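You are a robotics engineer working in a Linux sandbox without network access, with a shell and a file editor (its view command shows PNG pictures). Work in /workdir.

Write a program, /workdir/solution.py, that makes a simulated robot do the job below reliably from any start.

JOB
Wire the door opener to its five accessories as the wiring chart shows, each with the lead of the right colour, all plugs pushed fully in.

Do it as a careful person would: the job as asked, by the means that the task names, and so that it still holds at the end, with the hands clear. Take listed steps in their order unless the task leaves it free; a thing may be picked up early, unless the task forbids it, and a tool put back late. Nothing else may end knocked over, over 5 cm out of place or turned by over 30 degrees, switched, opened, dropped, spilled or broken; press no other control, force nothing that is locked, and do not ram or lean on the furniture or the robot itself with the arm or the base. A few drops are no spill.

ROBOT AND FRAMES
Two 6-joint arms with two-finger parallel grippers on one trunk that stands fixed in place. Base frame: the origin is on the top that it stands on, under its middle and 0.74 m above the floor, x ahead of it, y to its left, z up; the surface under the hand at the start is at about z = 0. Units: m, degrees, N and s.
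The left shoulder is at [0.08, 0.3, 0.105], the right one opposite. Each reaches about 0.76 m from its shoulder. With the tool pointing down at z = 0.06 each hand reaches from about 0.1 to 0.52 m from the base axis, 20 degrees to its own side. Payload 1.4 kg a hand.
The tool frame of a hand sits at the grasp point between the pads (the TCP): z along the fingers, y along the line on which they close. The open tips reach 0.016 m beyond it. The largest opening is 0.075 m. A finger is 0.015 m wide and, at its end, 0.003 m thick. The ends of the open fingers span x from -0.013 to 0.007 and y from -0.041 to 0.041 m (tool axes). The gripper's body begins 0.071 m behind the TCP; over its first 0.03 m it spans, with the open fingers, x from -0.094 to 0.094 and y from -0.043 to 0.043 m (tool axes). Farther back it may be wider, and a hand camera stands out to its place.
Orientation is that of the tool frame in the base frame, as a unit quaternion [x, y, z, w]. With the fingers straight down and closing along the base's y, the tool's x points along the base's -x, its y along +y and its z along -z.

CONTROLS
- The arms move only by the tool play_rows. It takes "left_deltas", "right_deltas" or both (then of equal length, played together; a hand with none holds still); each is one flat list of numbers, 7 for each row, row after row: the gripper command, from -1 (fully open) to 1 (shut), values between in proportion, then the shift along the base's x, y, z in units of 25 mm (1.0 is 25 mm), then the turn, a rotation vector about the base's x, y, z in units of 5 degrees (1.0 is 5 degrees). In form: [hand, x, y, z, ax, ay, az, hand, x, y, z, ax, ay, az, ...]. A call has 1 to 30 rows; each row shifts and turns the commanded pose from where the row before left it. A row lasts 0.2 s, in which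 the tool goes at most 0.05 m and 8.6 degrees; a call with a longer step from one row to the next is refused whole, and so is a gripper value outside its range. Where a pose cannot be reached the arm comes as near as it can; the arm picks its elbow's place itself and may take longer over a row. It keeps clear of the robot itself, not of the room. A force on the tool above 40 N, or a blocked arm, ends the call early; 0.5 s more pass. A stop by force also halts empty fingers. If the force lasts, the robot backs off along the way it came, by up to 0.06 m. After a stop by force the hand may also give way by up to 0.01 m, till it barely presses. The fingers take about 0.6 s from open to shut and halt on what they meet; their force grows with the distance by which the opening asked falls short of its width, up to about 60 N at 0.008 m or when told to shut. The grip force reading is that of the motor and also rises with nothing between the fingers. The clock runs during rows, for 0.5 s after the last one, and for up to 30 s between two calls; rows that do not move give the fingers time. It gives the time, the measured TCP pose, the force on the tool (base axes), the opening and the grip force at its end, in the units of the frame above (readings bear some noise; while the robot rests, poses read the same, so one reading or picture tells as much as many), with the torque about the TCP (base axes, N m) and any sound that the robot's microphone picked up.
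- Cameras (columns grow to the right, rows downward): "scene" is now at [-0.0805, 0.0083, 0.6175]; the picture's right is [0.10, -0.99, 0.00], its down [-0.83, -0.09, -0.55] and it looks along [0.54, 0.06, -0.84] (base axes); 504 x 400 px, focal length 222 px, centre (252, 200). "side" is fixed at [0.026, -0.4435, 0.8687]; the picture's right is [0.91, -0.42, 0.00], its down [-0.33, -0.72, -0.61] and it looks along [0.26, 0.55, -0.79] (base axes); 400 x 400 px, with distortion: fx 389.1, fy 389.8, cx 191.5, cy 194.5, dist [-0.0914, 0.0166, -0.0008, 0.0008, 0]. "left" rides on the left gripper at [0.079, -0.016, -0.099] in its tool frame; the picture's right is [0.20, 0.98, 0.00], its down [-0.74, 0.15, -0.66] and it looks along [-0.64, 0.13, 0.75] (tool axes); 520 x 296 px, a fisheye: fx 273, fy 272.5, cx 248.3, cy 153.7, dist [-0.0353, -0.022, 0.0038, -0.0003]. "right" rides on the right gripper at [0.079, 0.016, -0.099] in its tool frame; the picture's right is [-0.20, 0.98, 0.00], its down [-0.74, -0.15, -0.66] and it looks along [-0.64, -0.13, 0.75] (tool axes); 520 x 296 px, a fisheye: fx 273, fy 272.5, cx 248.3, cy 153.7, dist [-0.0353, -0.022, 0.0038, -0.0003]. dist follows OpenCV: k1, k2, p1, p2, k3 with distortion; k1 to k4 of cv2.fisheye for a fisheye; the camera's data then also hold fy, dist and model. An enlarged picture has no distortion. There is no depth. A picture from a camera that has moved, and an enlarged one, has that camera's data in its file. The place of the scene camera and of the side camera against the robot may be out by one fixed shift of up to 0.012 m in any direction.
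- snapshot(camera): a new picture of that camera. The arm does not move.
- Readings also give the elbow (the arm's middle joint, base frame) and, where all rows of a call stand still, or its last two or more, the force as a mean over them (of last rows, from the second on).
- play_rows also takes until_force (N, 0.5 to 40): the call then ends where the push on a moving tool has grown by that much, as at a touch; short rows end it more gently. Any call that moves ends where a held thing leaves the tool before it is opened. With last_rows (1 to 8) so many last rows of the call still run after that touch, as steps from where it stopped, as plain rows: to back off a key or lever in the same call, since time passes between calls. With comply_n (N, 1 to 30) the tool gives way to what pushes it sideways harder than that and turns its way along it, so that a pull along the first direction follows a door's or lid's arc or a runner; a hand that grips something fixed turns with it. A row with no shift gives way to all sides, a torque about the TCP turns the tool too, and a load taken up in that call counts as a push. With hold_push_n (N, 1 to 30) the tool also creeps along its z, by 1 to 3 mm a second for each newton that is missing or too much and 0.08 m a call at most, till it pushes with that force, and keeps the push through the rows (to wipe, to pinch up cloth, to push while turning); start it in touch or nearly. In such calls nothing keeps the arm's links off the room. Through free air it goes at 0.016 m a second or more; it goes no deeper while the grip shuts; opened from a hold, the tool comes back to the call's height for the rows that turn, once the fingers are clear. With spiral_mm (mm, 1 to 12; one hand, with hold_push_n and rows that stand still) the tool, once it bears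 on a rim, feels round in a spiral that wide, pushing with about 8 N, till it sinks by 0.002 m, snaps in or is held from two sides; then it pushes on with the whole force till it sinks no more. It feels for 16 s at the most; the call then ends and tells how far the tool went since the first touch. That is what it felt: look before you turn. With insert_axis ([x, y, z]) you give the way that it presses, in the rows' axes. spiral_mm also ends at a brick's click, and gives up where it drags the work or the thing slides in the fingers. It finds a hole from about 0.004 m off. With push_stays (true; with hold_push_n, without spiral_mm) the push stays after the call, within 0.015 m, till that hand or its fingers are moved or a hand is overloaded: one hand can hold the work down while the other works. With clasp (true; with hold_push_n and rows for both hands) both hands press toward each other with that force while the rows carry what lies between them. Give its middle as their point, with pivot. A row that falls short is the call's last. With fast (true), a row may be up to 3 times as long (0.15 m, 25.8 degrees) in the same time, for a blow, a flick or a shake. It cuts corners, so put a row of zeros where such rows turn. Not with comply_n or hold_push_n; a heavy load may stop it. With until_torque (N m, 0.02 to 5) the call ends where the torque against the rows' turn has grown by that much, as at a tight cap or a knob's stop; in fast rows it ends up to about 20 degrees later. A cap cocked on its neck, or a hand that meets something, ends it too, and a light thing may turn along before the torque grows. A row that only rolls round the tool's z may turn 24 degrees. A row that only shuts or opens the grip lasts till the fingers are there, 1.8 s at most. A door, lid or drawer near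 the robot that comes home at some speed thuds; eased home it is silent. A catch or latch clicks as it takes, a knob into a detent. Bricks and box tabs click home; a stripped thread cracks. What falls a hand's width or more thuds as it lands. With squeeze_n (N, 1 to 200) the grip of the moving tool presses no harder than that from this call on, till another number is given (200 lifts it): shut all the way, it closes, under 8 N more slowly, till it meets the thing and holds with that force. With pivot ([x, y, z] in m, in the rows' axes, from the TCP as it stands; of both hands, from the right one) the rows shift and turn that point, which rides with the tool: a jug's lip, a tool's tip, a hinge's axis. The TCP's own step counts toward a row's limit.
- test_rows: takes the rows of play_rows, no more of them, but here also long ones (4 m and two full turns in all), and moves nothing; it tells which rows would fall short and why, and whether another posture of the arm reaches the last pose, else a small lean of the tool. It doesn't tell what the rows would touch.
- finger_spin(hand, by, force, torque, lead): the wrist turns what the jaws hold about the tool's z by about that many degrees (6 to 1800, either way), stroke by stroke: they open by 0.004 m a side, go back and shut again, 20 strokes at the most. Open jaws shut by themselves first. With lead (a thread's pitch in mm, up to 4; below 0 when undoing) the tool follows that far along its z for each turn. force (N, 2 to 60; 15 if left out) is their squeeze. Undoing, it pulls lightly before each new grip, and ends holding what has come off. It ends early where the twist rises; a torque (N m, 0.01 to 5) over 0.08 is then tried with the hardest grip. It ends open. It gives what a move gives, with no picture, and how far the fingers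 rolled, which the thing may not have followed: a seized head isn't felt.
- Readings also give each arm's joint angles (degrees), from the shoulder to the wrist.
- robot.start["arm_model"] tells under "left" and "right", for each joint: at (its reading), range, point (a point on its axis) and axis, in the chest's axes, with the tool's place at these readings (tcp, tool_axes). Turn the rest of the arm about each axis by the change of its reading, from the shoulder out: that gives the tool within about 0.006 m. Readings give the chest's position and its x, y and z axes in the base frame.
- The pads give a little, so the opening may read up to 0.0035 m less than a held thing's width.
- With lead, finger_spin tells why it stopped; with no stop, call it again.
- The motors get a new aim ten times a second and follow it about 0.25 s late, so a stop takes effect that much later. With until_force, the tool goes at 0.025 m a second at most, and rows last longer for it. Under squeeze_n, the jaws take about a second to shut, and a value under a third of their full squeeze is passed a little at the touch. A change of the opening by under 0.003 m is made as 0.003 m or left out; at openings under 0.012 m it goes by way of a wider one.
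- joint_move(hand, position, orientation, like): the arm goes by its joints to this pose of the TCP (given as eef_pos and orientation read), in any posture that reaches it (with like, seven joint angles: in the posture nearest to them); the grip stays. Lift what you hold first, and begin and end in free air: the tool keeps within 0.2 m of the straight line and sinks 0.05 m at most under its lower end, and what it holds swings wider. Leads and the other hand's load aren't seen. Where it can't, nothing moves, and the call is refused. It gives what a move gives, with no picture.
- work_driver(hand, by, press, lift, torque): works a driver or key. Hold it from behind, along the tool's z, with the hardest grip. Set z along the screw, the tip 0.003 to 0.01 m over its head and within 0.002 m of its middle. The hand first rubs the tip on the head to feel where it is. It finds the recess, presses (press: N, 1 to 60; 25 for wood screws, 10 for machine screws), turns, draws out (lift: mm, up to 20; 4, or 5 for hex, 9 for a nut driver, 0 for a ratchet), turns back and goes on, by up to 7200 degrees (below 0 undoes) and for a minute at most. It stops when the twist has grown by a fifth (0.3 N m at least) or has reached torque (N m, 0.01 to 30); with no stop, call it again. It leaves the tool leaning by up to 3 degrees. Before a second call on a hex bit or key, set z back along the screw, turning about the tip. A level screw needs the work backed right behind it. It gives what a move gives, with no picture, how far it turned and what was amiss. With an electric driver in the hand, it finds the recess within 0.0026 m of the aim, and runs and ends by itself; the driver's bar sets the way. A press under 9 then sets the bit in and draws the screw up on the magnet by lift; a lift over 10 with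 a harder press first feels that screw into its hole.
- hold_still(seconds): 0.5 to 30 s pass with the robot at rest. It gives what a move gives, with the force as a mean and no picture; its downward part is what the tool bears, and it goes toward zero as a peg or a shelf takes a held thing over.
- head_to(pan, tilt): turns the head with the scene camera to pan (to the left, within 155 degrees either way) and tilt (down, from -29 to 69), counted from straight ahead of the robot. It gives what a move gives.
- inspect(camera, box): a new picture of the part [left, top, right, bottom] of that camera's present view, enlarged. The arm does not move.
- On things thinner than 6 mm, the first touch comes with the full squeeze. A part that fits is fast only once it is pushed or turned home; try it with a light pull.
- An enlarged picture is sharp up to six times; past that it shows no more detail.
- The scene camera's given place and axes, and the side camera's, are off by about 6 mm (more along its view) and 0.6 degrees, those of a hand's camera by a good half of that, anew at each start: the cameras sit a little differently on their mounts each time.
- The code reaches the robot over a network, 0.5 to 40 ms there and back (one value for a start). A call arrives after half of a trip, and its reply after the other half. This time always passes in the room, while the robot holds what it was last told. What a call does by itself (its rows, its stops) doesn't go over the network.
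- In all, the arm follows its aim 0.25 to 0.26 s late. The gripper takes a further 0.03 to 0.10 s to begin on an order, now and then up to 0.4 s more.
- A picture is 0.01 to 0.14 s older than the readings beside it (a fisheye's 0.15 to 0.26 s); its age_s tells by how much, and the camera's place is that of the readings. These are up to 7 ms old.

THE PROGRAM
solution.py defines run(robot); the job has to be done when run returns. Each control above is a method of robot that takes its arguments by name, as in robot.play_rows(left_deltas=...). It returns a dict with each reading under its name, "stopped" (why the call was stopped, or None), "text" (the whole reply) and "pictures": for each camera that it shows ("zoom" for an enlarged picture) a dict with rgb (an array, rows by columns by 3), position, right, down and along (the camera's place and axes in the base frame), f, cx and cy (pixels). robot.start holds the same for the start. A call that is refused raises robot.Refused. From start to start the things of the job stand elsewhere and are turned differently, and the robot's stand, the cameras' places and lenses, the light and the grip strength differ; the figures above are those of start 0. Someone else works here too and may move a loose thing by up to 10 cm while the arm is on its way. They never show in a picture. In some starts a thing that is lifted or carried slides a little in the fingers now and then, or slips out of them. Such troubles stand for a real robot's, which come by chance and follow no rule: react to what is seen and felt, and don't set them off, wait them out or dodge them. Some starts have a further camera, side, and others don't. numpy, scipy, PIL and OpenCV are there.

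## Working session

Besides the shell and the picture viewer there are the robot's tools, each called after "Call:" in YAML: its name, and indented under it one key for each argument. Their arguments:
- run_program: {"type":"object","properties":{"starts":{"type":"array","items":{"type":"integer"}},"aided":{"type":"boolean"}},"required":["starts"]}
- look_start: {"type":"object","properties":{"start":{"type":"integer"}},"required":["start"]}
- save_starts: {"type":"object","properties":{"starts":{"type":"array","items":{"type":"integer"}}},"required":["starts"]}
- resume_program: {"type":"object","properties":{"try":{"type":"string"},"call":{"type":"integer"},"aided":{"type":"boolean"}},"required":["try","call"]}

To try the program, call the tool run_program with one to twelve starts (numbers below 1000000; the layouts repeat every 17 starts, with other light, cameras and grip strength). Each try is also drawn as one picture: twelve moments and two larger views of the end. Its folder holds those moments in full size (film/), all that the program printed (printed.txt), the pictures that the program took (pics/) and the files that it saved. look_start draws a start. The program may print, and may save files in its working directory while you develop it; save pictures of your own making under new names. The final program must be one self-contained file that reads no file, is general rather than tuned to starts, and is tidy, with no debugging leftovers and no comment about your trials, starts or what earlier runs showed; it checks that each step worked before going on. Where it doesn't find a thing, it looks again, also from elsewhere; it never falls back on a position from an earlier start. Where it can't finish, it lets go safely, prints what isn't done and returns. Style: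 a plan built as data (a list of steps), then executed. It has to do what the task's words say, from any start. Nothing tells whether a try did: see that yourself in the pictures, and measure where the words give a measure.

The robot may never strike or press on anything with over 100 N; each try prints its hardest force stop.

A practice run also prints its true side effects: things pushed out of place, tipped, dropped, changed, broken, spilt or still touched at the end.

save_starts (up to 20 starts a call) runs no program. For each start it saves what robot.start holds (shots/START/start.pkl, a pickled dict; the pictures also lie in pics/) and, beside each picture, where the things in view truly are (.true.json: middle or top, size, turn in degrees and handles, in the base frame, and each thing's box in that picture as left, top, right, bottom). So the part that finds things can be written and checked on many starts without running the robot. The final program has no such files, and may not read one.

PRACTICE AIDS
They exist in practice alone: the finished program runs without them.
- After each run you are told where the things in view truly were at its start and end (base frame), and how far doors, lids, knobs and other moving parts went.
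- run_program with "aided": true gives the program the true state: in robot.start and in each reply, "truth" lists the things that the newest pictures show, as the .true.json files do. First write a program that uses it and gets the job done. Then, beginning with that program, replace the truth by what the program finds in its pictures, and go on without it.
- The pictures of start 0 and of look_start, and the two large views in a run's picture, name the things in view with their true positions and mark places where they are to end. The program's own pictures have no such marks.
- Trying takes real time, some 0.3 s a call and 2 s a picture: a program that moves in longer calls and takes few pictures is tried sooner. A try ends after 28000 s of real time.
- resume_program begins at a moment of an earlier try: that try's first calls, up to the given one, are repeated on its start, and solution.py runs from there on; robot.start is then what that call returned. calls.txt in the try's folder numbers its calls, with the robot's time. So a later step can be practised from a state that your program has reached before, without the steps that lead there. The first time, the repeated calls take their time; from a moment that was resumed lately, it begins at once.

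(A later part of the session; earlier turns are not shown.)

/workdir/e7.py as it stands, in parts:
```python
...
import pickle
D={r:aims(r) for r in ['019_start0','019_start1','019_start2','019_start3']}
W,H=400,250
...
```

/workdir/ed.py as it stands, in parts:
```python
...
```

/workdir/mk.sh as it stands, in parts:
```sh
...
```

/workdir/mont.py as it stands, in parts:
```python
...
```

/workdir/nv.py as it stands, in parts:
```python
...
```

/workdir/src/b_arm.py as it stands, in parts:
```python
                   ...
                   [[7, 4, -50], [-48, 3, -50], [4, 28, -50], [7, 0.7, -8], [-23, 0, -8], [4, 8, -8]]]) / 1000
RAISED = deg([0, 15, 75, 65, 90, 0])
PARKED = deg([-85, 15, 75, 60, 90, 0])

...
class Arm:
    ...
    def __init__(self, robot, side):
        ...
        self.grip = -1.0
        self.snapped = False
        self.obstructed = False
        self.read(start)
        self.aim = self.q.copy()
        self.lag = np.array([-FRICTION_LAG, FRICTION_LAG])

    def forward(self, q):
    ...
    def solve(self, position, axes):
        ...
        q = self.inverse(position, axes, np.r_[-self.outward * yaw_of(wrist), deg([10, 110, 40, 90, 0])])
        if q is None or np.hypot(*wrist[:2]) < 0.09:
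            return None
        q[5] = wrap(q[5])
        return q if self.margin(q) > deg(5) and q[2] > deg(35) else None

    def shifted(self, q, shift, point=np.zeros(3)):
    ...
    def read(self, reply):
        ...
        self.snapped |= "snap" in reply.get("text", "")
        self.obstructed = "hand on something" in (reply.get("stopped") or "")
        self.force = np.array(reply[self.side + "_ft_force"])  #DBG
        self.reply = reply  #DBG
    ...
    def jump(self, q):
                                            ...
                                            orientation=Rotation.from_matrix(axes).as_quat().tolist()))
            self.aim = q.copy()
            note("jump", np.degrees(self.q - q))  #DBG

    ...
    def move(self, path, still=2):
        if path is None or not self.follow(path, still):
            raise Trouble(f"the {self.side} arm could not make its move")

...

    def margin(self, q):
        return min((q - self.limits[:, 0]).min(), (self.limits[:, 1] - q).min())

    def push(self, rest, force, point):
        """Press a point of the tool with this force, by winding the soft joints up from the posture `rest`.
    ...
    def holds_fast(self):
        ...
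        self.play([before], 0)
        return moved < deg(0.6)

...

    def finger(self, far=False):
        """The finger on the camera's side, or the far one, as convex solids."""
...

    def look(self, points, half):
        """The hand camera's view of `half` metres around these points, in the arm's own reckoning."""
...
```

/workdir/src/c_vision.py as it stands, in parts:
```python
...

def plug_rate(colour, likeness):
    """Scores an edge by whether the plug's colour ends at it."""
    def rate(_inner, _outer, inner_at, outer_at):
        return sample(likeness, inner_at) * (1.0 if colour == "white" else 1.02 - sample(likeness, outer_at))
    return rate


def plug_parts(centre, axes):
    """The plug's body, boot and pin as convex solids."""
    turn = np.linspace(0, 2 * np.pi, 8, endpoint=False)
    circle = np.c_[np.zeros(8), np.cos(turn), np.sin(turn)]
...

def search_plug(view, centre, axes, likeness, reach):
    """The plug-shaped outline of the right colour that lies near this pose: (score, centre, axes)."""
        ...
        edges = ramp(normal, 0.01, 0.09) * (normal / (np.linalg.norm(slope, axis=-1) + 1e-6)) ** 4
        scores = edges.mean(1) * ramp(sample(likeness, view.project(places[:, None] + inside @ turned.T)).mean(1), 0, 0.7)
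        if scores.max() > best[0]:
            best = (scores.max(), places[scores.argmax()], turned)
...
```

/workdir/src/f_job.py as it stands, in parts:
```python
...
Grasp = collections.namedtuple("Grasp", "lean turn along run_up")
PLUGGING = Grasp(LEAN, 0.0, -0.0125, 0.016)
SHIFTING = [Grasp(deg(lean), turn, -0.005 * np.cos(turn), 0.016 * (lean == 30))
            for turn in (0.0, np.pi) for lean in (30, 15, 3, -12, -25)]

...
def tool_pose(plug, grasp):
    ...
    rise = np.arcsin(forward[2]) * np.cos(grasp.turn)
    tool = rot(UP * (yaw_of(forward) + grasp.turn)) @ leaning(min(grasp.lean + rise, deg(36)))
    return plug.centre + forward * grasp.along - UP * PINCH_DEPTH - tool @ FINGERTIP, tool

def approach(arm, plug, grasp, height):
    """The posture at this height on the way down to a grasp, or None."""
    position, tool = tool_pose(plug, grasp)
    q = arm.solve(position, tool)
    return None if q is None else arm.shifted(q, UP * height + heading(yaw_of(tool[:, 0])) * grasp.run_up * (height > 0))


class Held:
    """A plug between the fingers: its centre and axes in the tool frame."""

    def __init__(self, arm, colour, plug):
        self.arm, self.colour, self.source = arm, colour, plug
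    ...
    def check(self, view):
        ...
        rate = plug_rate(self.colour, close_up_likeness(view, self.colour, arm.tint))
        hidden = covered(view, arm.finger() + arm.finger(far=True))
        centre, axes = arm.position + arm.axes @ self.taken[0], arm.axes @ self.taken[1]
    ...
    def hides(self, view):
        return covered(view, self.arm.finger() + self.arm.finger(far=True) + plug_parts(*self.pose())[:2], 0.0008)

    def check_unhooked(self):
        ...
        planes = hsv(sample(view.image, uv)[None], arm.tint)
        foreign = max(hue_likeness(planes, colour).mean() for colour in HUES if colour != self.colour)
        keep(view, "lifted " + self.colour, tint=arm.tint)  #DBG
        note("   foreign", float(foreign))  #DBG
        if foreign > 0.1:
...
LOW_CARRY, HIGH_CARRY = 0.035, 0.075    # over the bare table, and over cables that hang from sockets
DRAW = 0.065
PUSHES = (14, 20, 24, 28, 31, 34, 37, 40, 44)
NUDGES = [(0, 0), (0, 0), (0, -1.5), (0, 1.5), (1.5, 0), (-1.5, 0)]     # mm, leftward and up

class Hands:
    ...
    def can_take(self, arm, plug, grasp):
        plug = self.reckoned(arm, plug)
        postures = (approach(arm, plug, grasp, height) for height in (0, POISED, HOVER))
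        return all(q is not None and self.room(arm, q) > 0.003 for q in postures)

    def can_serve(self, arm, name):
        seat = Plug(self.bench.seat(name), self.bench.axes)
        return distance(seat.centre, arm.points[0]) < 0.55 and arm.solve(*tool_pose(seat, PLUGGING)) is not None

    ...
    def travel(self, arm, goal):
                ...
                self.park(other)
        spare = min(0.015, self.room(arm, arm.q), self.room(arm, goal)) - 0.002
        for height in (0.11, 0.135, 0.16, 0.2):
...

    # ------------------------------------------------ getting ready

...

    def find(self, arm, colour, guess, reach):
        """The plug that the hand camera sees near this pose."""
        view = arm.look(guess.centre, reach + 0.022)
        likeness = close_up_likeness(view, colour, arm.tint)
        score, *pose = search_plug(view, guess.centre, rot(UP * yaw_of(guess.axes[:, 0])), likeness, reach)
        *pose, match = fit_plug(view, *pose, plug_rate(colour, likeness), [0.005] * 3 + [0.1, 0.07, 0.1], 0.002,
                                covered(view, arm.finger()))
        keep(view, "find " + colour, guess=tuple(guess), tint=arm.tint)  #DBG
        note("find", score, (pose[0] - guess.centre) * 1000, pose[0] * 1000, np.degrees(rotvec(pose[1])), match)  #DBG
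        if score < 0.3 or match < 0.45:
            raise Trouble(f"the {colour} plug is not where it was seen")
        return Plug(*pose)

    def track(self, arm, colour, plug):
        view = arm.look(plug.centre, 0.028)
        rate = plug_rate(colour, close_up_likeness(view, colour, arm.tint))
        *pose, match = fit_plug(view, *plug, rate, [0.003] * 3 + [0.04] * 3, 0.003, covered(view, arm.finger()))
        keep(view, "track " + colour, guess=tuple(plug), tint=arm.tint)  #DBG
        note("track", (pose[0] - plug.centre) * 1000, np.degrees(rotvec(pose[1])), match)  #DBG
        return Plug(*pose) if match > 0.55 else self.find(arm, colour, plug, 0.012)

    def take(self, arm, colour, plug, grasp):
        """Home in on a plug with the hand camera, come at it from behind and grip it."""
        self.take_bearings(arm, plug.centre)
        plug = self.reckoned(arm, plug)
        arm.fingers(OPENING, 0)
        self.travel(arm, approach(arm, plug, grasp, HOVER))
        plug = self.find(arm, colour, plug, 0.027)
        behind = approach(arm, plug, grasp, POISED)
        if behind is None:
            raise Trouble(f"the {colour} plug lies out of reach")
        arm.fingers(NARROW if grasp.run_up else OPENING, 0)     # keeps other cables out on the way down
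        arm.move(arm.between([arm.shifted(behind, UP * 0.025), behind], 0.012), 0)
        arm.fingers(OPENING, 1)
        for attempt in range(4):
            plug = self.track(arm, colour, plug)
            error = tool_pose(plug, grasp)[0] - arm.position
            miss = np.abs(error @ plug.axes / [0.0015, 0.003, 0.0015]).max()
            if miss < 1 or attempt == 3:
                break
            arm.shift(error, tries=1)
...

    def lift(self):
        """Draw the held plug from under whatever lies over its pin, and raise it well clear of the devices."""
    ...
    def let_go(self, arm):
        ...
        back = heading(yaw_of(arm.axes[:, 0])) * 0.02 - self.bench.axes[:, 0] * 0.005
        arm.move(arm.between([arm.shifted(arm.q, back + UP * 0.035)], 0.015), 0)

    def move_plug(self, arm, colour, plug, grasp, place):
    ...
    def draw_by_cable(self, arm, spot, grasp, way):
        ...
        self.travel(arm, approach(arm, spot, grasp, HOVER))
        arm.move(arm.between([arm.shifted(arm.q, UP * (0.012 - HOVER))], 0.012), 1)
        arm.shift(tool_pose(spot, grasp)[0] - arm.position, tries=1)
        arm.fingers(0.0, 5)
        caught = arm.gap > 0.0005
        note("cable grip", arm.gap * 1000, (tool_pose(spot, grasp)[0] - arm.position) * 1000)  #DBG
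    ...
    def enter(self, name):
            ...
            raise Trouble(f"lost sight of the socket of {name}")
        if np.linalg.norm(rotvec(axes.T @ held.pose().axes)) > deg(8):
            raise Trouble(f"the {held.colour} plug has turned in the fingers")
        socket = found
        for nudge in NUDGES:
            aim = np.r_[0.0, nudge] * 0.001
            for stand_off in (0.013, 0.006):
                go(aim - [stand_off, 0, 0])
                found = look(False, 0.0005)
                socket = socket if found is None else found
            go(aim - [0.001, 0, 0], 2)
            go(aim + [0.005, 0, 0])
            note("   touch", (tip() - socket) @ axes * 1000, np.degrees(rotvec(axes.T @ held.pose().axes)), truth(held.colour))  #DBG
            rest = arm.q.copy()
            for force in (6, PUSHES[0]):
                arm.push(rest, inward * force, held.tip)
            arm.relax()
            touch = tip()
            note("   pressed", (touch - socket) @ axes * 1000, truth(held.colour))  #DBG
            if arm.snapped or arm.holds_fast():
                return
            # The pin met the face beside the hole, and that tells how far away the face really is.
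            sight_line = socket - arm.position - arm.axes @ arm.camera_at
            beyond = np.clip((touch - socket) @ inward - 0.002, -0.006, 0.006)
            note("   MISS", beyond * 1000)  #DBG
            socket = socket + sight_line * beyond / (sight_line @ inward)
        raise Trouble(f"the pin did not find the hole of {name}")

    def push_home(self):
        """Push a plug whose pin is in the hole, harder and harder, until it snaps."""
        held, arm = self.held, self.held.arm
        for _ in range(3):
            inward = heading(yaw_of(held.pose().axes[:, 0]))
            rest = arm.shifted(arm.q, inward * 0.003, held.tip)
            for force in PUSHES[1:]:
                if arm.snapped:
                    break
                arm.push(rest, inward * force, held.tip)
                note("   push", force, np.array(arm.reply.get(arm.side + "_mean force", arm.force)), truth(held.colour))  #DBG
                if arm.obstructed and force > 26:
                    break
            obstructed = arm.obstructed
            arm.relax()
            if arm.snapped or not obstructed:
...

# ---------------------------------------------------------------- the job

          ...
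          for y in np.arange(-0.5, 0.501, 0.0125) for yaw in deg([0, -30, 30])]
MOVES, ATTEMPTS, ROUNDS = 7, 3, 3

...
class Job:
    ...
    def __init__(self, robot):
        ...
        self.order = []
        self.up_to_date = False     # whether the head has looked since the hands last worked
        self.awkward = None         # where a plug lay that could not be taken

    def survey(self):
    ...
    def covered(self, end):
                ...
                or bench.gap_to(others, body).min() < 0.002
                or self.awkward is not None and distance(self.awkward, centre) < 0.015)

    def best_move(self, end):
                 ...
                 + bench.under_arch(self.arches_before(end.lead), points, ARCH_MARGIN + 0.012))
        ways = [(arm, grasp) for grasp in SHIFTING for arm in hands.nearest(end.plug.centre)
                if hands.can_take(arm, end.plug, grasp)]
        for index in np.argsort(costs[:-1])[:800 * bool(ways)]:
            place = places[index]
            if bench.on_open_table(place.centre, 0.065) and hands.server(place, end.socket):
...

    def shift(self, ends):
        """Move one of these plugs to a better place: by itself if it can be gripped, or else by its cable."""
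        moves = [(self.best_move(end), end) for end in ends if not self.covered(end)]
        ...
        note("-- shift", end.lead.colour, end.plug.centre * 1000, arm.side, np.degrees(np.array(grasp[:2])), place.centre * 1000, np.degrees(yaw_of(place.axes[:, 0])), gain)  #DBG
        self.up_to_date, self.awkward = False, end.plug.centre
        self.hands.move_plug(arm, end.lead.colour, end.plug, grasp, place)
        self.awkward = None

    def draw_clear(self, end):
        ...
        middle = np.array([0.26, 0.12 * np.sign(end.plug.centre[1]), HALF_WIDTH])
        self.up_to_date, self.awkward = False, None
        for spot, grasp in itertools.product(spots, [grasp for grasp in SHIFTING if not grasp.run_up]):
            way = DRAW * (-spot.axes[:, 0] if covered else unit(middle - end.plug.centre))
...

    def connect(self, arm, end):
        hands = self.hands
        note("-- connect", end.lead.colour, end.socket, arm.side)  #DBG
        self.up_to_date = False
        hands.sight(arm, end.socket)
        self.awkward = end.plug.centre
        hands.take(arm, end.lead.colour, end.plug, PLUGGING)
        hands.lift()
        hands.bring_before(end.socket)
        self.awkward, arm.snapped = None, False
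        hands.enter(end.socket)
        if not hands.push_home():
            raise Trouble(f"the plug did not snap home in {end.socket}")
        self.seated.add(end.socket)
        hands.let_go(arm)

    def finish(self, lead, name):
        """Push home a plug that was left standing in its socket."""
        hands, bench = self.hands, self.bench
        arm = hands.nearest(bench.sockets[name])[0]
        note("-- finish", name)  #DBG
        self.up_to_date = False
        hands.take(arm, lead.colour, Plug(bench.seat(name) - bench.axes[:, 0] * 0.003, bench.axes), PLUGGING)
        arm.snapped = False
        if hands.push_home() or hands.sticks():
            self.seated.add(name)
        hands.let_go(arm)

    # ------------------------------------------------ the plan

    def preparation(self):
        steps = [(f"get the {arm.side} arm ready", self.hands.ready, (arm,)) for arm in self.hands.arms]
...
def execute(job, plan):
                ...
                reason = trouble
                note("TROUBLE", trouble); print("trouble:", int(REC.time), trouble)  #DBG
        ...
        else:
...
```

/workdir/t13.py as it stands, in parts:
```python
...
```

View /workdir/v/a.png

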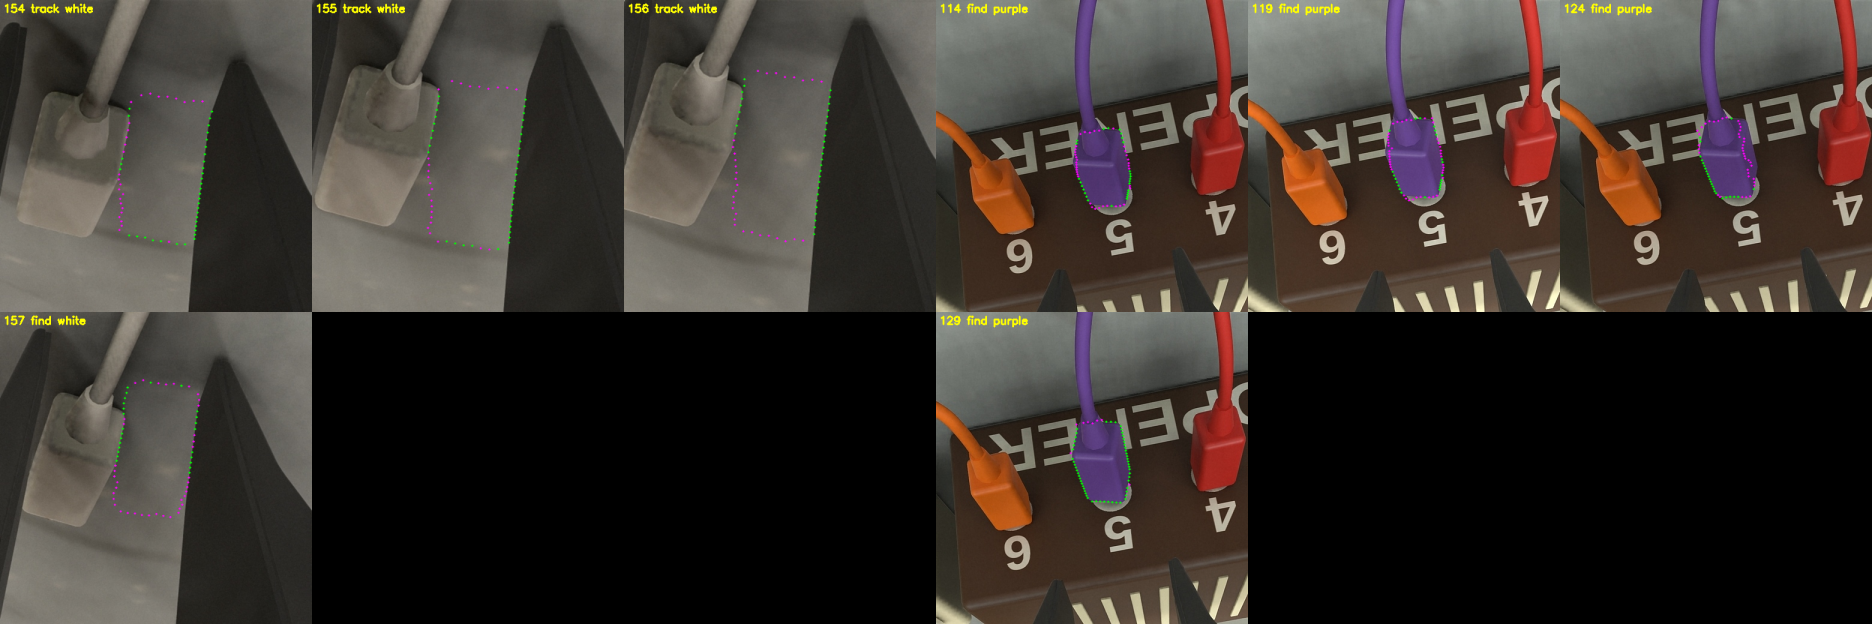

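```bash
cd /workdir && python3 nv.py 019_start3 475 476 | grep -vE "view" | cut -c1-150 | tail -22; sed -n 484,493p runs/019_start3/notes.txt | cut -c1-150; python3 lagd.py 019_start3 490 511; python3 - <<'EOF'
from lagd import *
st,calls,_=pickle.load(open('runs/019_start3/log.pkl','rb'))
r=R(); r.start=st; a=Arm(r,'left'); print(np.degrees(a.limits)); print(a.points*1000)
EOF
```

```text
== plug in the other end of the purple lead 475.10
scan ['BACKUP BATTERY', 'WALL BUTTON', 'port 4', 'port 5', 'port 6'] | white [332.4 366.0] 24 [366.0 269.4] 24 | yellow [226.6  39.6] 24 [265.2 -54.9]
-- ends KEYPAD 0 False
-- shift purple [ 213.5 -195.9    7.5] left [30.0  0.0] [ 212.5 -200.0    7.5] 0.00 0.00
find 0.87 [18.9  5.2  4.4] [ 232.0 -178.2   -2.2] [  3.1   4.7 -73.9] 0.92
track [-1.9 -1.3  4.7] [  3.6   5.7 -75.0] 0.92
track [-2.8 -1.6  1.9] [  3.8   5.7 -75.3] 0.94
track [0.2 0.5 0.7] [  3.7   5.4 -75.3] 0.95
grip 14.00 [ 1.7 -0.0 14.7] [0.0 1.2 0.0] err [-1.4 -1.6 -0.2]
   haul [ 226.3 -174.6   42.6] [-0.9  2.3  3.5] 14.00
   foreign 0.00
TROUBLE the left arm cannot carry the purple plug there
   haul [ 229.6 -184.8   56.4] [ 0.4 -0.6  1.3] 14.00
   haul [ 227.4 -176.2   48.3] [-1.0  0.2  8.0] 14.00
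   haul [ 227.5 -176.5   20.3] [-1.1  0.5 -1.2] 14.00
  [view 153] find white
find 0.76 [-8.9 11.2 -0.5] [314.9 367.4 -10.4] [ 5.6 -1.9 52.4] 0.55
   shift left [ 8.4 22.4 -9.2]
  [view 154] track white
track [ 1.7  5.8 -0.3] [ 6.8 -3.0 56.4] 0.56
   shift left [  9.4  25.2 -11.3]
  [view 155] track white
track [-3.0 -2.1  4.9] [ 7.6 -1.6 58.5] 0.59
   shift left [ 5.1 21.1 -8.7]
  [view 156] track white
490.6 l 2 q [70.46 41.41 73.27 40.27] dq [ 0.17 -0.21  0.17  0.18] lag [ 0.06 -2.03  2.95 -1.27] p [ 227.8  -175.62   19.1 ] 
492.3 l 5 q [70.65 41.4  73.3  40.21] dq [ 0.2  -0.01  0.03 -0.06] lag [-0.14 -2.01  2.92 -1.21] p [ 226.5 -176.2   19.1] 
493.7 l 4 q [70.58 40.76 68.83 45.95] dq [-0.07 -0.64 -4.47  5.75] lag [-0.07 -3.38  2.54 -1.27] p [ 226.3  -174.61   42.59] 
495.2 l 5 q [70.69 41.49 66.21 47.21] dq [ 0.11  0.73 -2.63  1.26] lag [-0.11 -0.73  2.63 -1.26] p [ 228.1 -180.2   49.4] 
496.2 l 2 q [70.68 42.23 63.21 48.85] dq [-0.01  0.74 -2.99  1.64] lag [ 0.01 -0.74  2.99 -1.64] p [ 230.   -185.41   57.69] 
497.1 l 2 q [70.7  42.38 63.18 49.03] dq [ 0.02  0.15 -0.03  0.18] lag [-0.01 -0.89  3.03 -1.82] p [ 229.59 -184.78   56.41] 
498.4 l 4 q [70.32 42.25 64.77 49.54] dq [-0.38 -0.12  1.59  0.51] lag [-0.84 -2.13  4.42 -3.29] p [ 227.4  -176.19   48.31] 
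499.6 l 3 q [70.34 42.08 71.71 41.72] dq [ 0.02 -0.17  6.94 -7.82] lag [-0.85 -1.05  4.01 -3.18] p [ 227.51 -176.5    20.3 ] 
500.9 l 3 q [70.31 42.1  71.82 41.32] dq [-0.02  0.02  0.1  -0.41] lag [-0.83 -1.07  3.9  -2.77] p [ 228.1 -177.5   20. ] 
502.0 l 3 q [70.57 34.29 76.81 40.61] dq [ 0.25 -7.81  4.99 -0.7 ] lag [ 0.08 -3.01  4.14 -2.07] p [ 221.3 -167.2   58.7] 
508.6 l 30 q [-50.07  16.14  77.72  54.69] dq [-120.64  -18.15    0.91   14.08] lag [-1.19 -0.86 -1.34  0.38] p [333.4 631.6 174.2] 
510.9 l 9 q [-85.41  12.32  77.32  59.51] dq [-35.33  -3.82  -0.4    4.82] lag [-0.43  0.14 -1.47 -0.13] p [ 89.1 705.4 195.8] 
[[-148.  173.]
 [ -88.  118.]
 [   2.  175.]
 [ -88.   88.]
 [   2.  178.]
 [-118.  118.]]
[[ 60.  300.   64.2]
 [ 80.  299.7 105.1]
 [189.8 298.5 345.2]
 [441.2 295.6 365.1]
 [480.9 295.2 291.1]
 [441.4 295.1 255.8]]
```

```bash
cd /workdir && cat > t14.py <<'EOF'
from dev import *
from mont import *
# rerun search+fit on stored 'find white' views
ims=[]
for run in ['019_start0','019_start1','019_start2','019_start3']:
    st,calls,V=load(run)
    for i,v in enumerate(V):
        if v.tag=='find white':
            guess=Plug(*v.extra['guess']); lk=close_up_likeness(v,'white',v.extra['tint'])
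            reach=0.027
            score,*pose=search_plug(v,guess.centre,rot(UP*yaw_of(guess.axes[:,0])),lk,reach)
            *pose,match=fit_plug(v,*pose,plug_rate('white',lk),[0.005]*3+[0.1,0.07,0.1],0.002)
            im=np.uint8(v.image[:,:,::-1]).copy()
            for uv,ok,seen in v.marks:
                for p,o in zip(uv,ok): cv2.circle(im,tuple(np.round(p).astype(int)),1,(0,255,0) if o else (255,0,255),-1)
            cv2.putText(im,'%s %d %.2f %.2f'%(run[-1],i,score,match),(5,20),0,0.7,(0,255,255),2); ims.append(im)
M=mont(ims,5); f=min(1,1800/M.shape[1]); cv2.imwrite('v/a.png',cv2.resize(M,None,fx=f,fy=f,interpolation=cv2.INTER_AREA)); print(len(ims))
EOF
python3 t14.py
```

```text
14
```

View /workdir/v/a.png

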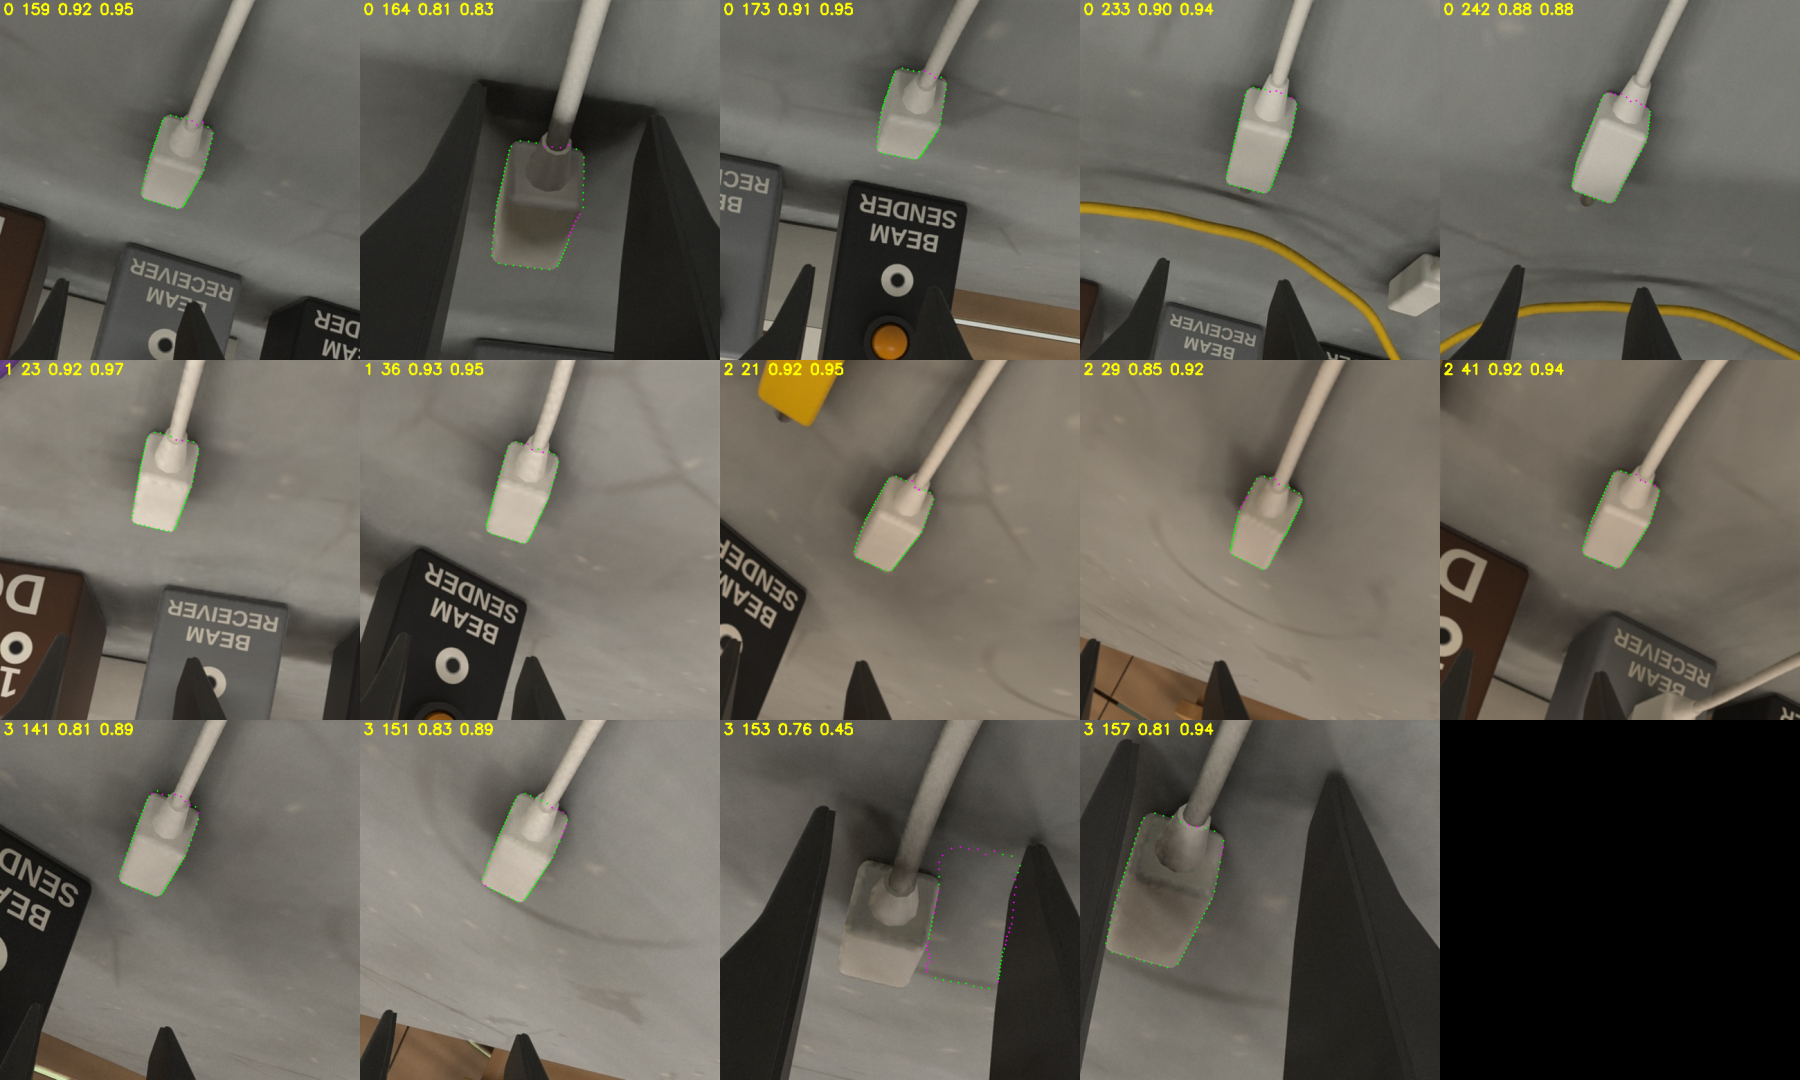

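```bash
cd /workdir && cp -r src src_v2 && cat > p1.py <<'EOF'
from ed import *
# ---- arm
sub(B,'''RAISED = deg([0, 15, 75, 65, 90, 0])
''','''FOLDED = deg([-62, 156])                                       # shoulder and elbow, before the arm meets itself
RAISED = deg([0, 15, 75, 65, 90, 0])
''')
sub(B,'''        self.snapped = False
        self.obstructed = False
        self.read(start)
        self.aim = self.q.copy()
''','''        self.snapped = False
        self.adrift = True          # after a stop it is only roughly known what the motors aim at
        self.read(start)
        self.aim = self.q.copy()
''')
sub(B,'''        if q is None or np.hypot(*wrist[:2]) < 0.09:
            return None
        q[5] = wrap(q[5])
        return q if self.margin(q) > deg(5) and q[2] > deg(35) else None
''','''        if q is None:
            return None
        q[5] = wrap(q[5])
        return q if self.margin(q) > deg(5) else None

    def margin(self, q):
        """The least angle by which a joint could still turn on."""
        return min((q - self.limits[:, 0]).min(), (self.limits[:, 1] - q).min(),
                   q[1] - FOLDED[0] + deg(5), FOLDED[1] + deg(5) - q[2], q[2] - deg(30))

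    def raised(self, q, height):
        """The posture straight above this one; near the arm's foot the hand has to swing upright for it."""
        position, axes, _ = self.forward(q)
        for share in (0, 0.35, 0.7, 1.0, 1.5):
            above = self.inverse(position + UP * over(height - position[2]),
                                 rot(np.cross(UP, axes[:, 2]) * share) @ axes, q)
            if above is not None and self.margin(above) > deg(4):
                return above
        return q
''')
sub(B,'''    def margin(self, q):
        return min((q - self.limits[:, 0]).min(), (self.limits[:, 1] - q).min())

''','')
sub(B,'''        self.obstructed = "hand on something" in (reply.get("stopped") or "")
''','')
sub(B,'''                self.aim = self.q.copy()
                return False
''','''                self.aim, self.adrift = self.q.copy(), True
                return False
''')
sub(B,'''            self.aim = q.copy()
            note("jump"''','''            self.aim, self.adrift = q.copy(), False
            self.lag = np.array([-FRICTION_LAG, FRICTION_LAG])
            note("jump"''')
sub(B,'''        if path is None or not self.follow(path, still):
''','''        if path is None or min(map(self.margin, path)) < min(self.margin(self.q), 0) - deg(1) or not self.follow(path, still):
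''')
sub(B,'''        return moved < deg(0.6)''','''        return moved < deg(1.3)''')
between(B,'    def finger(self, far=False):','    def look(self','''    def finger_solids(self):
        return [self.position + (piece + [0, self.gap / 2, 0]) * [1, side, 1] @ self.axes.T
                for piece in FINGER for side in (-1, 1)]

''')
# ---- vision
between(C,'def plug_rate(','def plug_parts','''def plug_rate(colour, likeness):
    """Scores an edge by whether the plug's colour ends at it, or gives way to a much duller one."""
    def rate(inner, outer, inner_at, outer_at):
        duller = ramp(np.ptp(inner, axis=-1) / (np.ptp(outer, axis=-1) + 1), 1.8, 2.6)
        ends = 1.0 if colour == "white" else np.maximum(1.02 - sample(likeness, outer_at), duller)
        return sample(likeness, inner_at) * ends
    return rate


''')
sub(C,'def search_plug(view, centre, axes, likeness, reach):','def search_plug(view, centre, axes, likeness, reach, hidden):')
sub(C,'''        scores = edges.mean(1) * ramp(sample(likeness, view.project(places[:, None] + inside @ turned.T)).mean(1), 0, 0.7)
''','''        seen = ~hidden(places[:, None] + local)
        coloured = sample(likeness, view.project(places[:, None] + inside @ turned.T)).mean(1)
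        scores = (edges * seen).mean(1) / np.maximum(seen.mean(1), 0.85) * ramp(coloured, 0, 0.7)
''')
# ---- holding
sub(F,'''PLUGGING = Grasp(LEAN, 0.0, -0.0125, 0.016)
''','''PLUGGING = Grasp(LEAN, 0.0, -0.0125, 0.016)
PRESSING = Grasp(deg(42), 0.0, -0.0125, 0.016)      # from farther behind: stronger, and clear of a lens hood
''')
sub(F,'leaning(min(grasp.lean + rise, deg(36)))','leaning(grasp.lean + min(rise, deg(6)))')
between(F,'def approach(','class Held','''def approach(arm, plug, grasp, height):
    """The posture at this height on the way down to a grasp, or None."""
    position, tool = tool_pose(plug, grasp)
    step = UP * height + heading(yaw_of(tool[:, 0])) * grasp.run_up * (height > 0)
    if height > POISED:
        return arm.solve(position + step, tool)
    q = arm.solve(position, tool)
    return None if q is None else arm.shifted(q, step)


''')
sub(F,'hidden = covered(view, arm.finger() + arm.finger(far=True))','hidden = covered(view, arm.finger_solids())')
sub(F,'self.arm.finger() + self.arm.finger(far=True) + plug_parts','self.arm.finger_solids() + plug_parts')
sub(F,'''        foreign = max(hue_likeness(planes, colour).mean() for colour in HUES if colour != self.colour)
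        keep(view, "lifted " + self.colour, tint=arm.tint)  #DBG
''','''        foreign = max((hue_likeness(planes, colour) * (planes[1] > 0.66 * (colour != "purple"))).mean()
                      for colour in HUES if colour != self.colour)
        keep(view, "lifted " + self.colour, tint=arm.tint, pose=tuple(plug))  #DBG
''')
sub(F,'PUSHES = (14, 20, 24, 28, 31, 34, 37, 40, 44)\n','FIRM, FIRMEST = (20, 24, 28, 31), (20, 26, 30, 34, 38, 42, 46)      # N, pushes on a plug\n')
sub(F,'''        postures = (approach(arm, plug, grasp, height) for height in (0, POISED, HOVER))
        return all(q is not None and self.room(arm, q) > 0.003 for q in postures)
''','''        postures = (approach(arm, plug, grasp, height) for height in (0, POISED, HOVER))
        return (distance(plug.centre, arm.points[0]) < REACH
                and all(q is not None and self.room(arm, q) > 0.003 for q in postures))
''')
sub(F,'distance(seat.centre, arm.points[0]) < 0.55 and','distance(seat.centre, arm.points[0]) < REACH and')
sub(F,'DRAW = 0.065\n','REACH = 0.52                            # farther out an arm sags and sticks\nDRAW = 0.065\n')
between(F,'        spare = min(0.015, self.room(arm, arm.q)','    # ------------------------------------------------ getting ready','''        spare = min(0.015, self.room(arm, arm.q), self.room(arm, goal)) - 0.004
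        floor = min(0.06, arm.position[2], arm.forward(goal)[0][2]) - 0.004
        for height in (0.11, 0.135, 0.16, 0.2, 0.25):
            ends = [[arm.raised(q, level) for level in (0.07, height)] for q in (arm.q, goal)]
            path = arm.between(ends[0] + ends[1][::-1] + [goal], 0.035)
            if all(self.room(arm, q) > spare and arm.forward(q)[0][2] > floor for q in path):
                return arm.move(path)
        raise Trouble(f"found no free way for the {arm.side} hand")

    def park(self, arm):
        if np.abs(arm.q - PARKED).max() > deg(8):
            self.travel(arm, PARKED)
        if arm.adrift:
            arm.jump(PARKED)

''')
between(F,'    def find(self, arm, colour, guess, reach):','    def lift(self):','''    def find(self, arm, colour, guess, reach):
        """The plug that the hand camera sees near this pose."""
        view = arm.look(guess.centre, reach + 0.022)
        likeness, hidden = close_up_likeness(view, colour, arm.tint), covered(view, arm.finger_solids(), 0.001)
        score, centre, axes = search_plug(view, guess.centre, rot(UP * yaw_of(guess.axes[:, 0])), likeness, reach, hidden)
        fits = [fit_plug(view, centre, axes @ rot([roll, 0, 0]), plug_rate(colour, likeness),
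                         [0.005] * 3 + [0.1, 0.07, 0.1], 0.002, hidden) for roll in deg([0, -18, 18])]
        *pose, match = fits[0] if fits[0][2] > 0.75 else max(fits, key=lambda fit: fit[2])
        keep(view, "find " + colour, guess=tuple(guess), tint=arm.tint, solids=arm.finger_solids())  #DBG
        note("find", score, (pose[0] - guess.centre) * 1000, pose[0] * 1000, np.degrees(rotvec(pose[1])), match)  #DBG
        if score < 0.3 or match < 0.5:
            raise Trouble(f"the {colour} plug is not where it was seen")
        return Plug(*pose)

    def track(self, arm, colour, plug):
        view = arm.look(plug.centre, 0.028)
        rate = plug_rate(colour, close_up_likeness(view, colour, arm.tint))
        hidden = covered(view, arm.finger_solids(), 0.001)
        *pose, match = fit_plug(view, *plug, rate, [0.003] * 3 + [0.04] * 3, 0.003, hidden)
        keep(view, "track " + colour, guess=tuple(plug), tint=arm.tint, solids=arm.finger_solids())  #DBG
        note("track", (pose[0] - plug.centre) * 1000, np.degrees(rotvec(pose[1])), match)  #DBG
        return Plug(*pose) if match > 0.65 else self.find(arm, colour, plug, 0.012)

    def take(self, arm, colour, plug, grasp):
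        """Home in on a plug with the hand camera, come at it from behind and grip it."""
        self.take_bearings(arm, plug.centre)
        plug = self.reckoned(arm, plug)
        arm.fingers(OPENING, 0)
        self.travel(arm, approach(arm, plug, grasp, HOVER))
        plug = self.find(arm, colour, plug, 0.027)
        behind = approach(arm, plug, grasp, POISED)
        if behind is None:
            raise Trouble(f"the {colour} plug lies out of reach")
        arm.fingers(NARROW if grasp.run_up else OPENING, 0)     # keeps other cables out on the way down
        arm.move(arm.between([arm.raised(behind, arm.forward(behind)[0][2] + 0.022)], 0.012))
        arm.move(arm.between([behind], 0.007), 0)
        arm.fingers(OPENING, 1)
        for attempt in range(7):
            plug = self.track(arm, colour, plug)
            error = (tool_pose(plug, grasp)[0] - arm.position) @ plug.axes
            note("   error", error * 1000)  #DBG
            miss = np.abs(error / [0.0015, 0.003, 0.0015]).max()
            if miss < 1 + 0.2 * over(attempt - 2) or attempt == 6:
                break
            if abs(error[0]) > 0.008 or error[2] < -0.006:      # not there yet: line up first, and stay off the table
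                error = error * [abs(error[1]) < 0.004, 1, 1] + [0, 0, 0.003 if abs(error[1]) < 0.004 else POISED]
            arm.shift(plug.axes @ error, tries=1)
        if miss > 3:
            raise Trouble(f"something keeps the hand from the {colour} plug")
        self.held = Held(arm, colour, plug)
        arm.fingers(0.0, 5)
        note("grip", arm.gap * 1000, self.held.centre * 1000, np.degrees(rotvec(leaning(LEAN) @ self.held.axes)), "err", error * 1000)  #DBG
        if not 0.0128 < arm.gap < 0.0155:
            raise Trouble(f"the grip on the {colour} plug is not clean")

''')
sub(F,'''        arm.move(arm.between([arm.shifted(arm.q, back + UP * 0.035)], 0.015), 0)
''','''        clear = arm.shifted(arm.q, back + UP * 0.015)
        if arm.margin(clear) < 0 or self.room(arm, clear) < min(self.room(arm, arm.q), 0.003):
            clear = arm.q
        arm.move(arm.between([clear, arm.raised(clear, arm.position[2] + 0.035)], 0.015), 0)
''')
sub(F,'''        arm.move(arm.between([arm.shifted(arm.q, UP * (0.012 - HOVER))], 0.012), 1)
        arm.shift(tool_pose(spot, grasp)[0] - arm.position, tries=1)
        arm.fingers(0.0, 5)
''','''        arm.move(arm.between([approach(arm, spot, grasp, POISED)], 0.012))
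        for _ in range(4):      # down, until the table holds the fingertips up
            before = arm.position[2]
            arm.play([arm.aim + arm.shifted(arm.q, UP * -0.007) - arm.q], 2)
            note("   down", arm.position * 1000)  #DBG
            if before - arm.position[2] < 0.003:
                break
        arm.fingers(0.0, 5)
''')
between(F,'        if np.linalg.norm(rotvec(axes.T @ held.pose().axes)) > deg(8):','# ---------------------------------------------------------------- the job','''        socket = found
        for nudge in NUDGES:
            aim, before = np.r_[0.0, nudge] * 0.001, tip()
            for stand_off in (0.013, 0.006):
                go(aim - [stand_off, 0, 0])
                if (before - socket) @ inward > -0.005 and (before - tip()) @ inward < 0.003:
                    note("   will not come back")  #DBG
                    return      # it will not come back, so it is in the hole after all
                found, before = look(False, 0.0005), socket - inward
                socket = socket if found is None else found
                if np.linalg.norm(rotvec(axes.T @ held.pose().axes)) > deg(9):
                    raise Trouble(f"the {held.colour} plug has turned in the fingers")
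            go(aim - [0.001, 0, 0], 2)
            go(aim + [0.005, 0, 0])
            note("   touch", (tip() - socket) @ axes * 1000, np.degrees(rotvec(axes.T @ held.pose().axes)), truth(held.colour))  #DBG
            self.press((6, 14))
            touch = tip()
            note("   pressed", (touch - socket) @ axes * 1000, truth(held.colour))  #DBG
            if arm.snapped or arm.holds_fast():
                return
            # The pin met the face beside the hole, and that tells how far away the face really is.
            sight_line = socket - arm.position - arm.axes @ arm.camera_at
            beyond = np.clip((touch - socket) @ inward - 0.002, -0.006, 0.006)
            note("   MISS", beyond * 1000)  #DBG
            socket = socket + sight_line * beyond / (sight_line @ inward)
        raise Trouble(f"the pin did not find the hole of {name}")

    def press(self, forces, travel=0.0):
        """Push the held plug towards the devices, harder and harder, until it is heard to snap home."""
        held, arm, inward = self.held, self.held.arm, self.bench.axes[:, 0]
        rest = arm.shifted(arm.q, inward * travel, held.tip)
        for force in forces:
            if not arm.snapped:
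                arm.push(rest, inward * force, held.tip)
                note("   push", force, np.array(arm.reply.get(arm.side + "_mean force", arm.force)), truth(held.colour))  #DBG
        arm.relax()
        return arm.snapped


''')
sub(F,'''        self.awkward = None         # where a plug lay that could not be taken
''','''        self.failures = []          # where plugs lay that could not be taken
        self.pressed = collections.Counter()    # how often a plug has been pressed in vain at a socket
''')
sub(F,'''                or self.awkward is not None and distance(self.awkward, centre) < 0.015)
''','''                or sum(distance(point, centre) < 0.015 for point in self.failures) % 3 == 2)
''')
sub(F,'''        ways = [(arm, grasp) for grasp in SHIFTING for arm in hands.nearest(end.plug.centre)
                if hands.can_take(arm, end.plug, grasp)]
''','''        ways = [(arm, grasp) for grasp in SHIFTING for arm in hands.nearest(end.plug.centre)
                if hands.can_take(arm, end.plug, grasp)]
        ways.sort(key=lambda way: distance(way[0].points[0], end.plug.centre) > 0.45)
''')
sub(F,'''        self.up_to_date, self.awkward = False, end.plug.centre
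        self.hands.move_plug(arm, end.lead.colour, end.plug, grasp, place)
        self.awkward = None
''','''        with self.handling(end):
            self.hands.move_plug(arm, end.lead.colour, end.plug, grasp, place)
''')
sub(F,'''    def shift(self, ends):
''','''    @contextlib.contextmanager
    def handling(self, end):
        """Keep count of where a plug could not be handled, so that another way is tried there."""
        self.up_to_date = False
        self.failures.append(end.plug.centre)
        yield
        self.failures.pop()

    def shift(self, ends):
''')
sub(F,'''        self.up_to_date, self.awkward = False, None
''','''        self.up_to_date = False
        self.failures.append(end.plug.centre)
''')
between(F,'    def connect(self, arm, end):','    # ------------------------------------------------ the plan','''    def connect(self, arm, end):
        hands = self.hands
        note("-- connect", end.lead.colour, end.socket, arm.side)  #DBG
        hands.sight(arm, end.socket)
        with self.handling(end):
            hands.take(arm, end.lead.colour, end.plug, PLUGGING)
            hands.lift()
            hands.bring_before(end.socket)
        arm.snapped = False
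        hands.enter(end.socket)
        if hands.press(FIRM, 0.003):
            self.seated.add(end.socket)
        elif not arm.holds_fast():
            raise Trouble(f"the plug does not hold in {end.socket}")
        hands.let_go(arm)

    def finish(self, lead, name):
        """Push home a plug that stands in its socket but has not snapped in."""
        hands, bench = self.hands, self.bench
        arm = hands.nearest(bench.sockets[name])[0]
        note("-- finish", name)  #DBG
        if self.pressed[name] >= ATTEMPTS:
            raise Trouble(f"the plug was not heard to snap home in {name}")
        self.up_to_date, arm.snapped = False, False
        hands.take(arm, lead.colour, Plug(bench.seat(name) - bench.axes[:, 0] * 0.004, bench.axes), PRESSING)
        if hands.press(FIRMEST, 0.003):
            self.seated.add(name)
        self.pressed[name] += not arm.snapped
        hands.let_go(arm)

''')
sub(F,'MOVES, ATTEMPTS, ROUNDS = 7, 3, 3','MOVES, ATTEMPTS, ROUNDS = 7, 4, 3')
sub(F,'''                note("TROUBLE", trouble); print("trouble:", int(REC.time), trouble)  #DBG
''','''                note("TROUBLE", int(REC.time), trouble)  #DBG
''')
EOF
python3 p1.py && ./mk.sh && cat t13.py t12.py | head -120
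```

```text
from dev import *
class R: pass
st,calls,V=load('015_start0')
r=R(); r.start=st; job=Job(r); b=job.bench; H=job.hands
tiles=[v for v in V if v.tag=='tile']; it=itertools.cycle(tiles); b.look=lambda p,h: next(it); b.whole=tiles[0]; b.find_sockets()
L,Rr=H.arms
print(np.degrees(L.limits).T)
def why(arm,plug,g):
    position,tool=tool_pose(plug,g)
    wrist = position - 0.2 * tool[:, 2] - arm.points[0]
    q = arm.inverse(position, tool, np.r_[-arm.outward * yaw_of(wrist), deg([10, 110, 40, 90, 0])])
    if q is None: return 'x'
    if np.hypot(*wrist[:2])<0.085: return 'w'
    q[5]=wrap(q[5])
    m=np.minimum(q-arm.limits[:,0],arm.limits[:,1]-q)
    if m.min()<deg(5): return str(m.argmin()+1)
    if q[2]<deg(35): return 'e'
    return '.' if H.can_take(arm,plug,g) else 'r'
ys=np.arange(0.5,-0.3,-0.025)
for yaw in (0,35,-35):
  print('yaw',yaw)
  for x in np.arange(0.36,0.13,-0.025):
    print('%.3f'%x,' | '.join(''.join(why(L,Plug(np.array([x,y,0.0075]),rot(UP*deg(yaw))),g) for y in ys) for g in (PLUGGING,SHIFTING[1],SHIFTING[2],Grasp(deg(-12),0,0))))
from dev import *
import dev,time,json
from maps import COL
from mont import *
class R: pass
class REC: time=0
dev.REC=REC
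ims=[]
S=520
def px(p): return (int((0.5-p[1])*S),int((0.46-p[0])*S))
def curve(p,q):
    t=np.linspace(0,1,60)[:,None]; a,b=p.centre-p.axes[:,0]*0.024,q.centre-q.axes[:,0]*0.024
    for k in np.arange(0.02,0.3,0.005):
        B=(1-t)**3*a+3*t*(1-t)**2*(a-p.axes[:,0]*k)+3*t*t*(1-t)*(b-q.axes[:,0]*k)+t**3*b
        if np.linalg.norm(np.diff(B,axis=0),axis=1).sum()>0.32: break
    return np.vstack([p.centre+p.axes[:,0]*0.014,B,q.centre+q.axes[:,0]*0.014])
for s in map(int,sys.argv[1:]):
    st,calls,V=load('01[45]_start%d'%s)
    r=R(); r.start=st; job=Job(r); b=job.bench
    tiles=[v for v in V if v.tag=='tile']
    if len(tiles)!=4: print(s,len(tiles)); 
    it=itertools.cycle(tiles); b.look=lambda p,h: next(it); b.whole=tiles[0]
    b.chart=[(1,'white','BEAM RECEIVER'),(2,'yellow','BEAM SENDER'),(4,'red','WALL BUTTON'),(5,'purple','KEYPAD'),(6,'orange','BACKUP BATTERY')]
    b.find_sockets()
    table=np.array(list(itertools.product(np.linspace(0.2, 0.38, 20), np.linspace(0.0, 0.25, 30), [0]))); t=np.median(sample(tiles[1].image,tiles[1].project(table)),0); b.tint=t/t.mean()
    b.scan(); 0 and print(s,"standing",b.standing,"not empty",set(b.sockets)-b.empty,[round(float(max([x[0] for v in tiles if v.inside(v.project(p),20) for x in find_rings(v,p,b.axes,(-0.02,0.02),(-0.02,0.02))]+[0])),2) for p in b.sockets.values()], b.sockets["port 1"]); b.standing=set(); b.empty=set()
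    im=np.full((int(0.42*S),S,3),110,np.uint8)
    for y in (0.3,-0.3,0): cv2.circle(im,px((0.08*(y!=0),y)),int(0.04*S),(60,60,60),-1)
    P={l:list(b.loose[l.colour]) for l in b.leads}
    if any(len(p)!=2 for p in P.values()): print(s,'MISSING'); continue
    for l in b.leads:
        for n in l.sockets: cv2.circle(im,px(b.sockets[n]),4,COL[l.colour],-1)
        cv2.polylines(im,[np.int32([px(q) for q in curve(*P[l])])],False,COL[l.colour],1,cv2.LINE_AA)
        for p in P[l]: cv2.line(im,px(p.centre-p.axes[:,0]*0.012),px(p.centre+p.axes[:,0]*0.012),COL[l.colour],6)
    log=[]
    def scan():
        for l in b.leads:
            b.loose[l.colour]=[p for p in P[l] if p.centre[2]<0.03]
            m=np.ones(MAP_GRID.shape[:2],np.uint8); cv2.polylines(m,[np.int32((curve(*P[l])-MAP_CORNER)[:,:2]/MAP_PIXEL)],False,0,2)
            b.gaps[l.colour]=cv2.distanceTransform(m,cv2.DIST_L2,5)*MAP_PIXEL
    b.scan=scan; job.hands.park=lambda a: None; job.hands.recover=lambda: None
    def put(colour,plug,new):
        l=[l for l in b.leads if l.colour==colour][0]; i=[p is plug for p in P[l]].index(True); P[l][i]=new
        m=P[l][1-i]; d=distance(m.centre,new.centre)
        if d>0.25 and m.centre[2]<0.03: log.append('DRAG%d'%(d*1000))
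    def move_plug(arm,colour,plug,grasp,place):
        put(colour,plug,place); log.append('(%s %s %d)'%(colour[0],arm.side[0],np.degrees(grasp.lean+grasp.turn)))
        cv2.arrowedLine(im,px(plug.centre),px(place.centre),COL[colour],2,cv2.LINE_AA,0,0.1); cv2.line(im,px(place.centre),px(place.centre+place.axes[:,0]*0.025),(0,0,0),2)
    def connect(arm,end):
        put(end.lead.colour,end.plug,Plug(b.seat(end.socket),b.axes)); job.seated.add(end.socket); b.standing.add(end.socket); job.up_to_date=False
        log.append(end.lead.colour[0].upper()+'LR'[end.side<0].lower())
    def draw(end):
        log.append('[draw %s]'%end.lead.colour); job.up_to_date=False; put(end.lead.colour,end.plug,Plug(end.plug.centre-end.plug.axes[:,0]*DRAW,end.plug.axes))
    job.hands.move_plug=move_plug; job.connect=connect; job.draw_clear=draw
    job.up_to_date=True
    t0=time.time(); f=execute(job,job.wiring())
    print(s,' '.join(log),f,'%.0fs'%(time.time()-t0))
    cv2.putText(im,str(s)+' '+''.join(l.colour[0] for l in job.order),(3,16),0,0.55,(0,255,0),2); ims.append(im)
cv2.imwrite('v/a.png',mont(ims,3))
```

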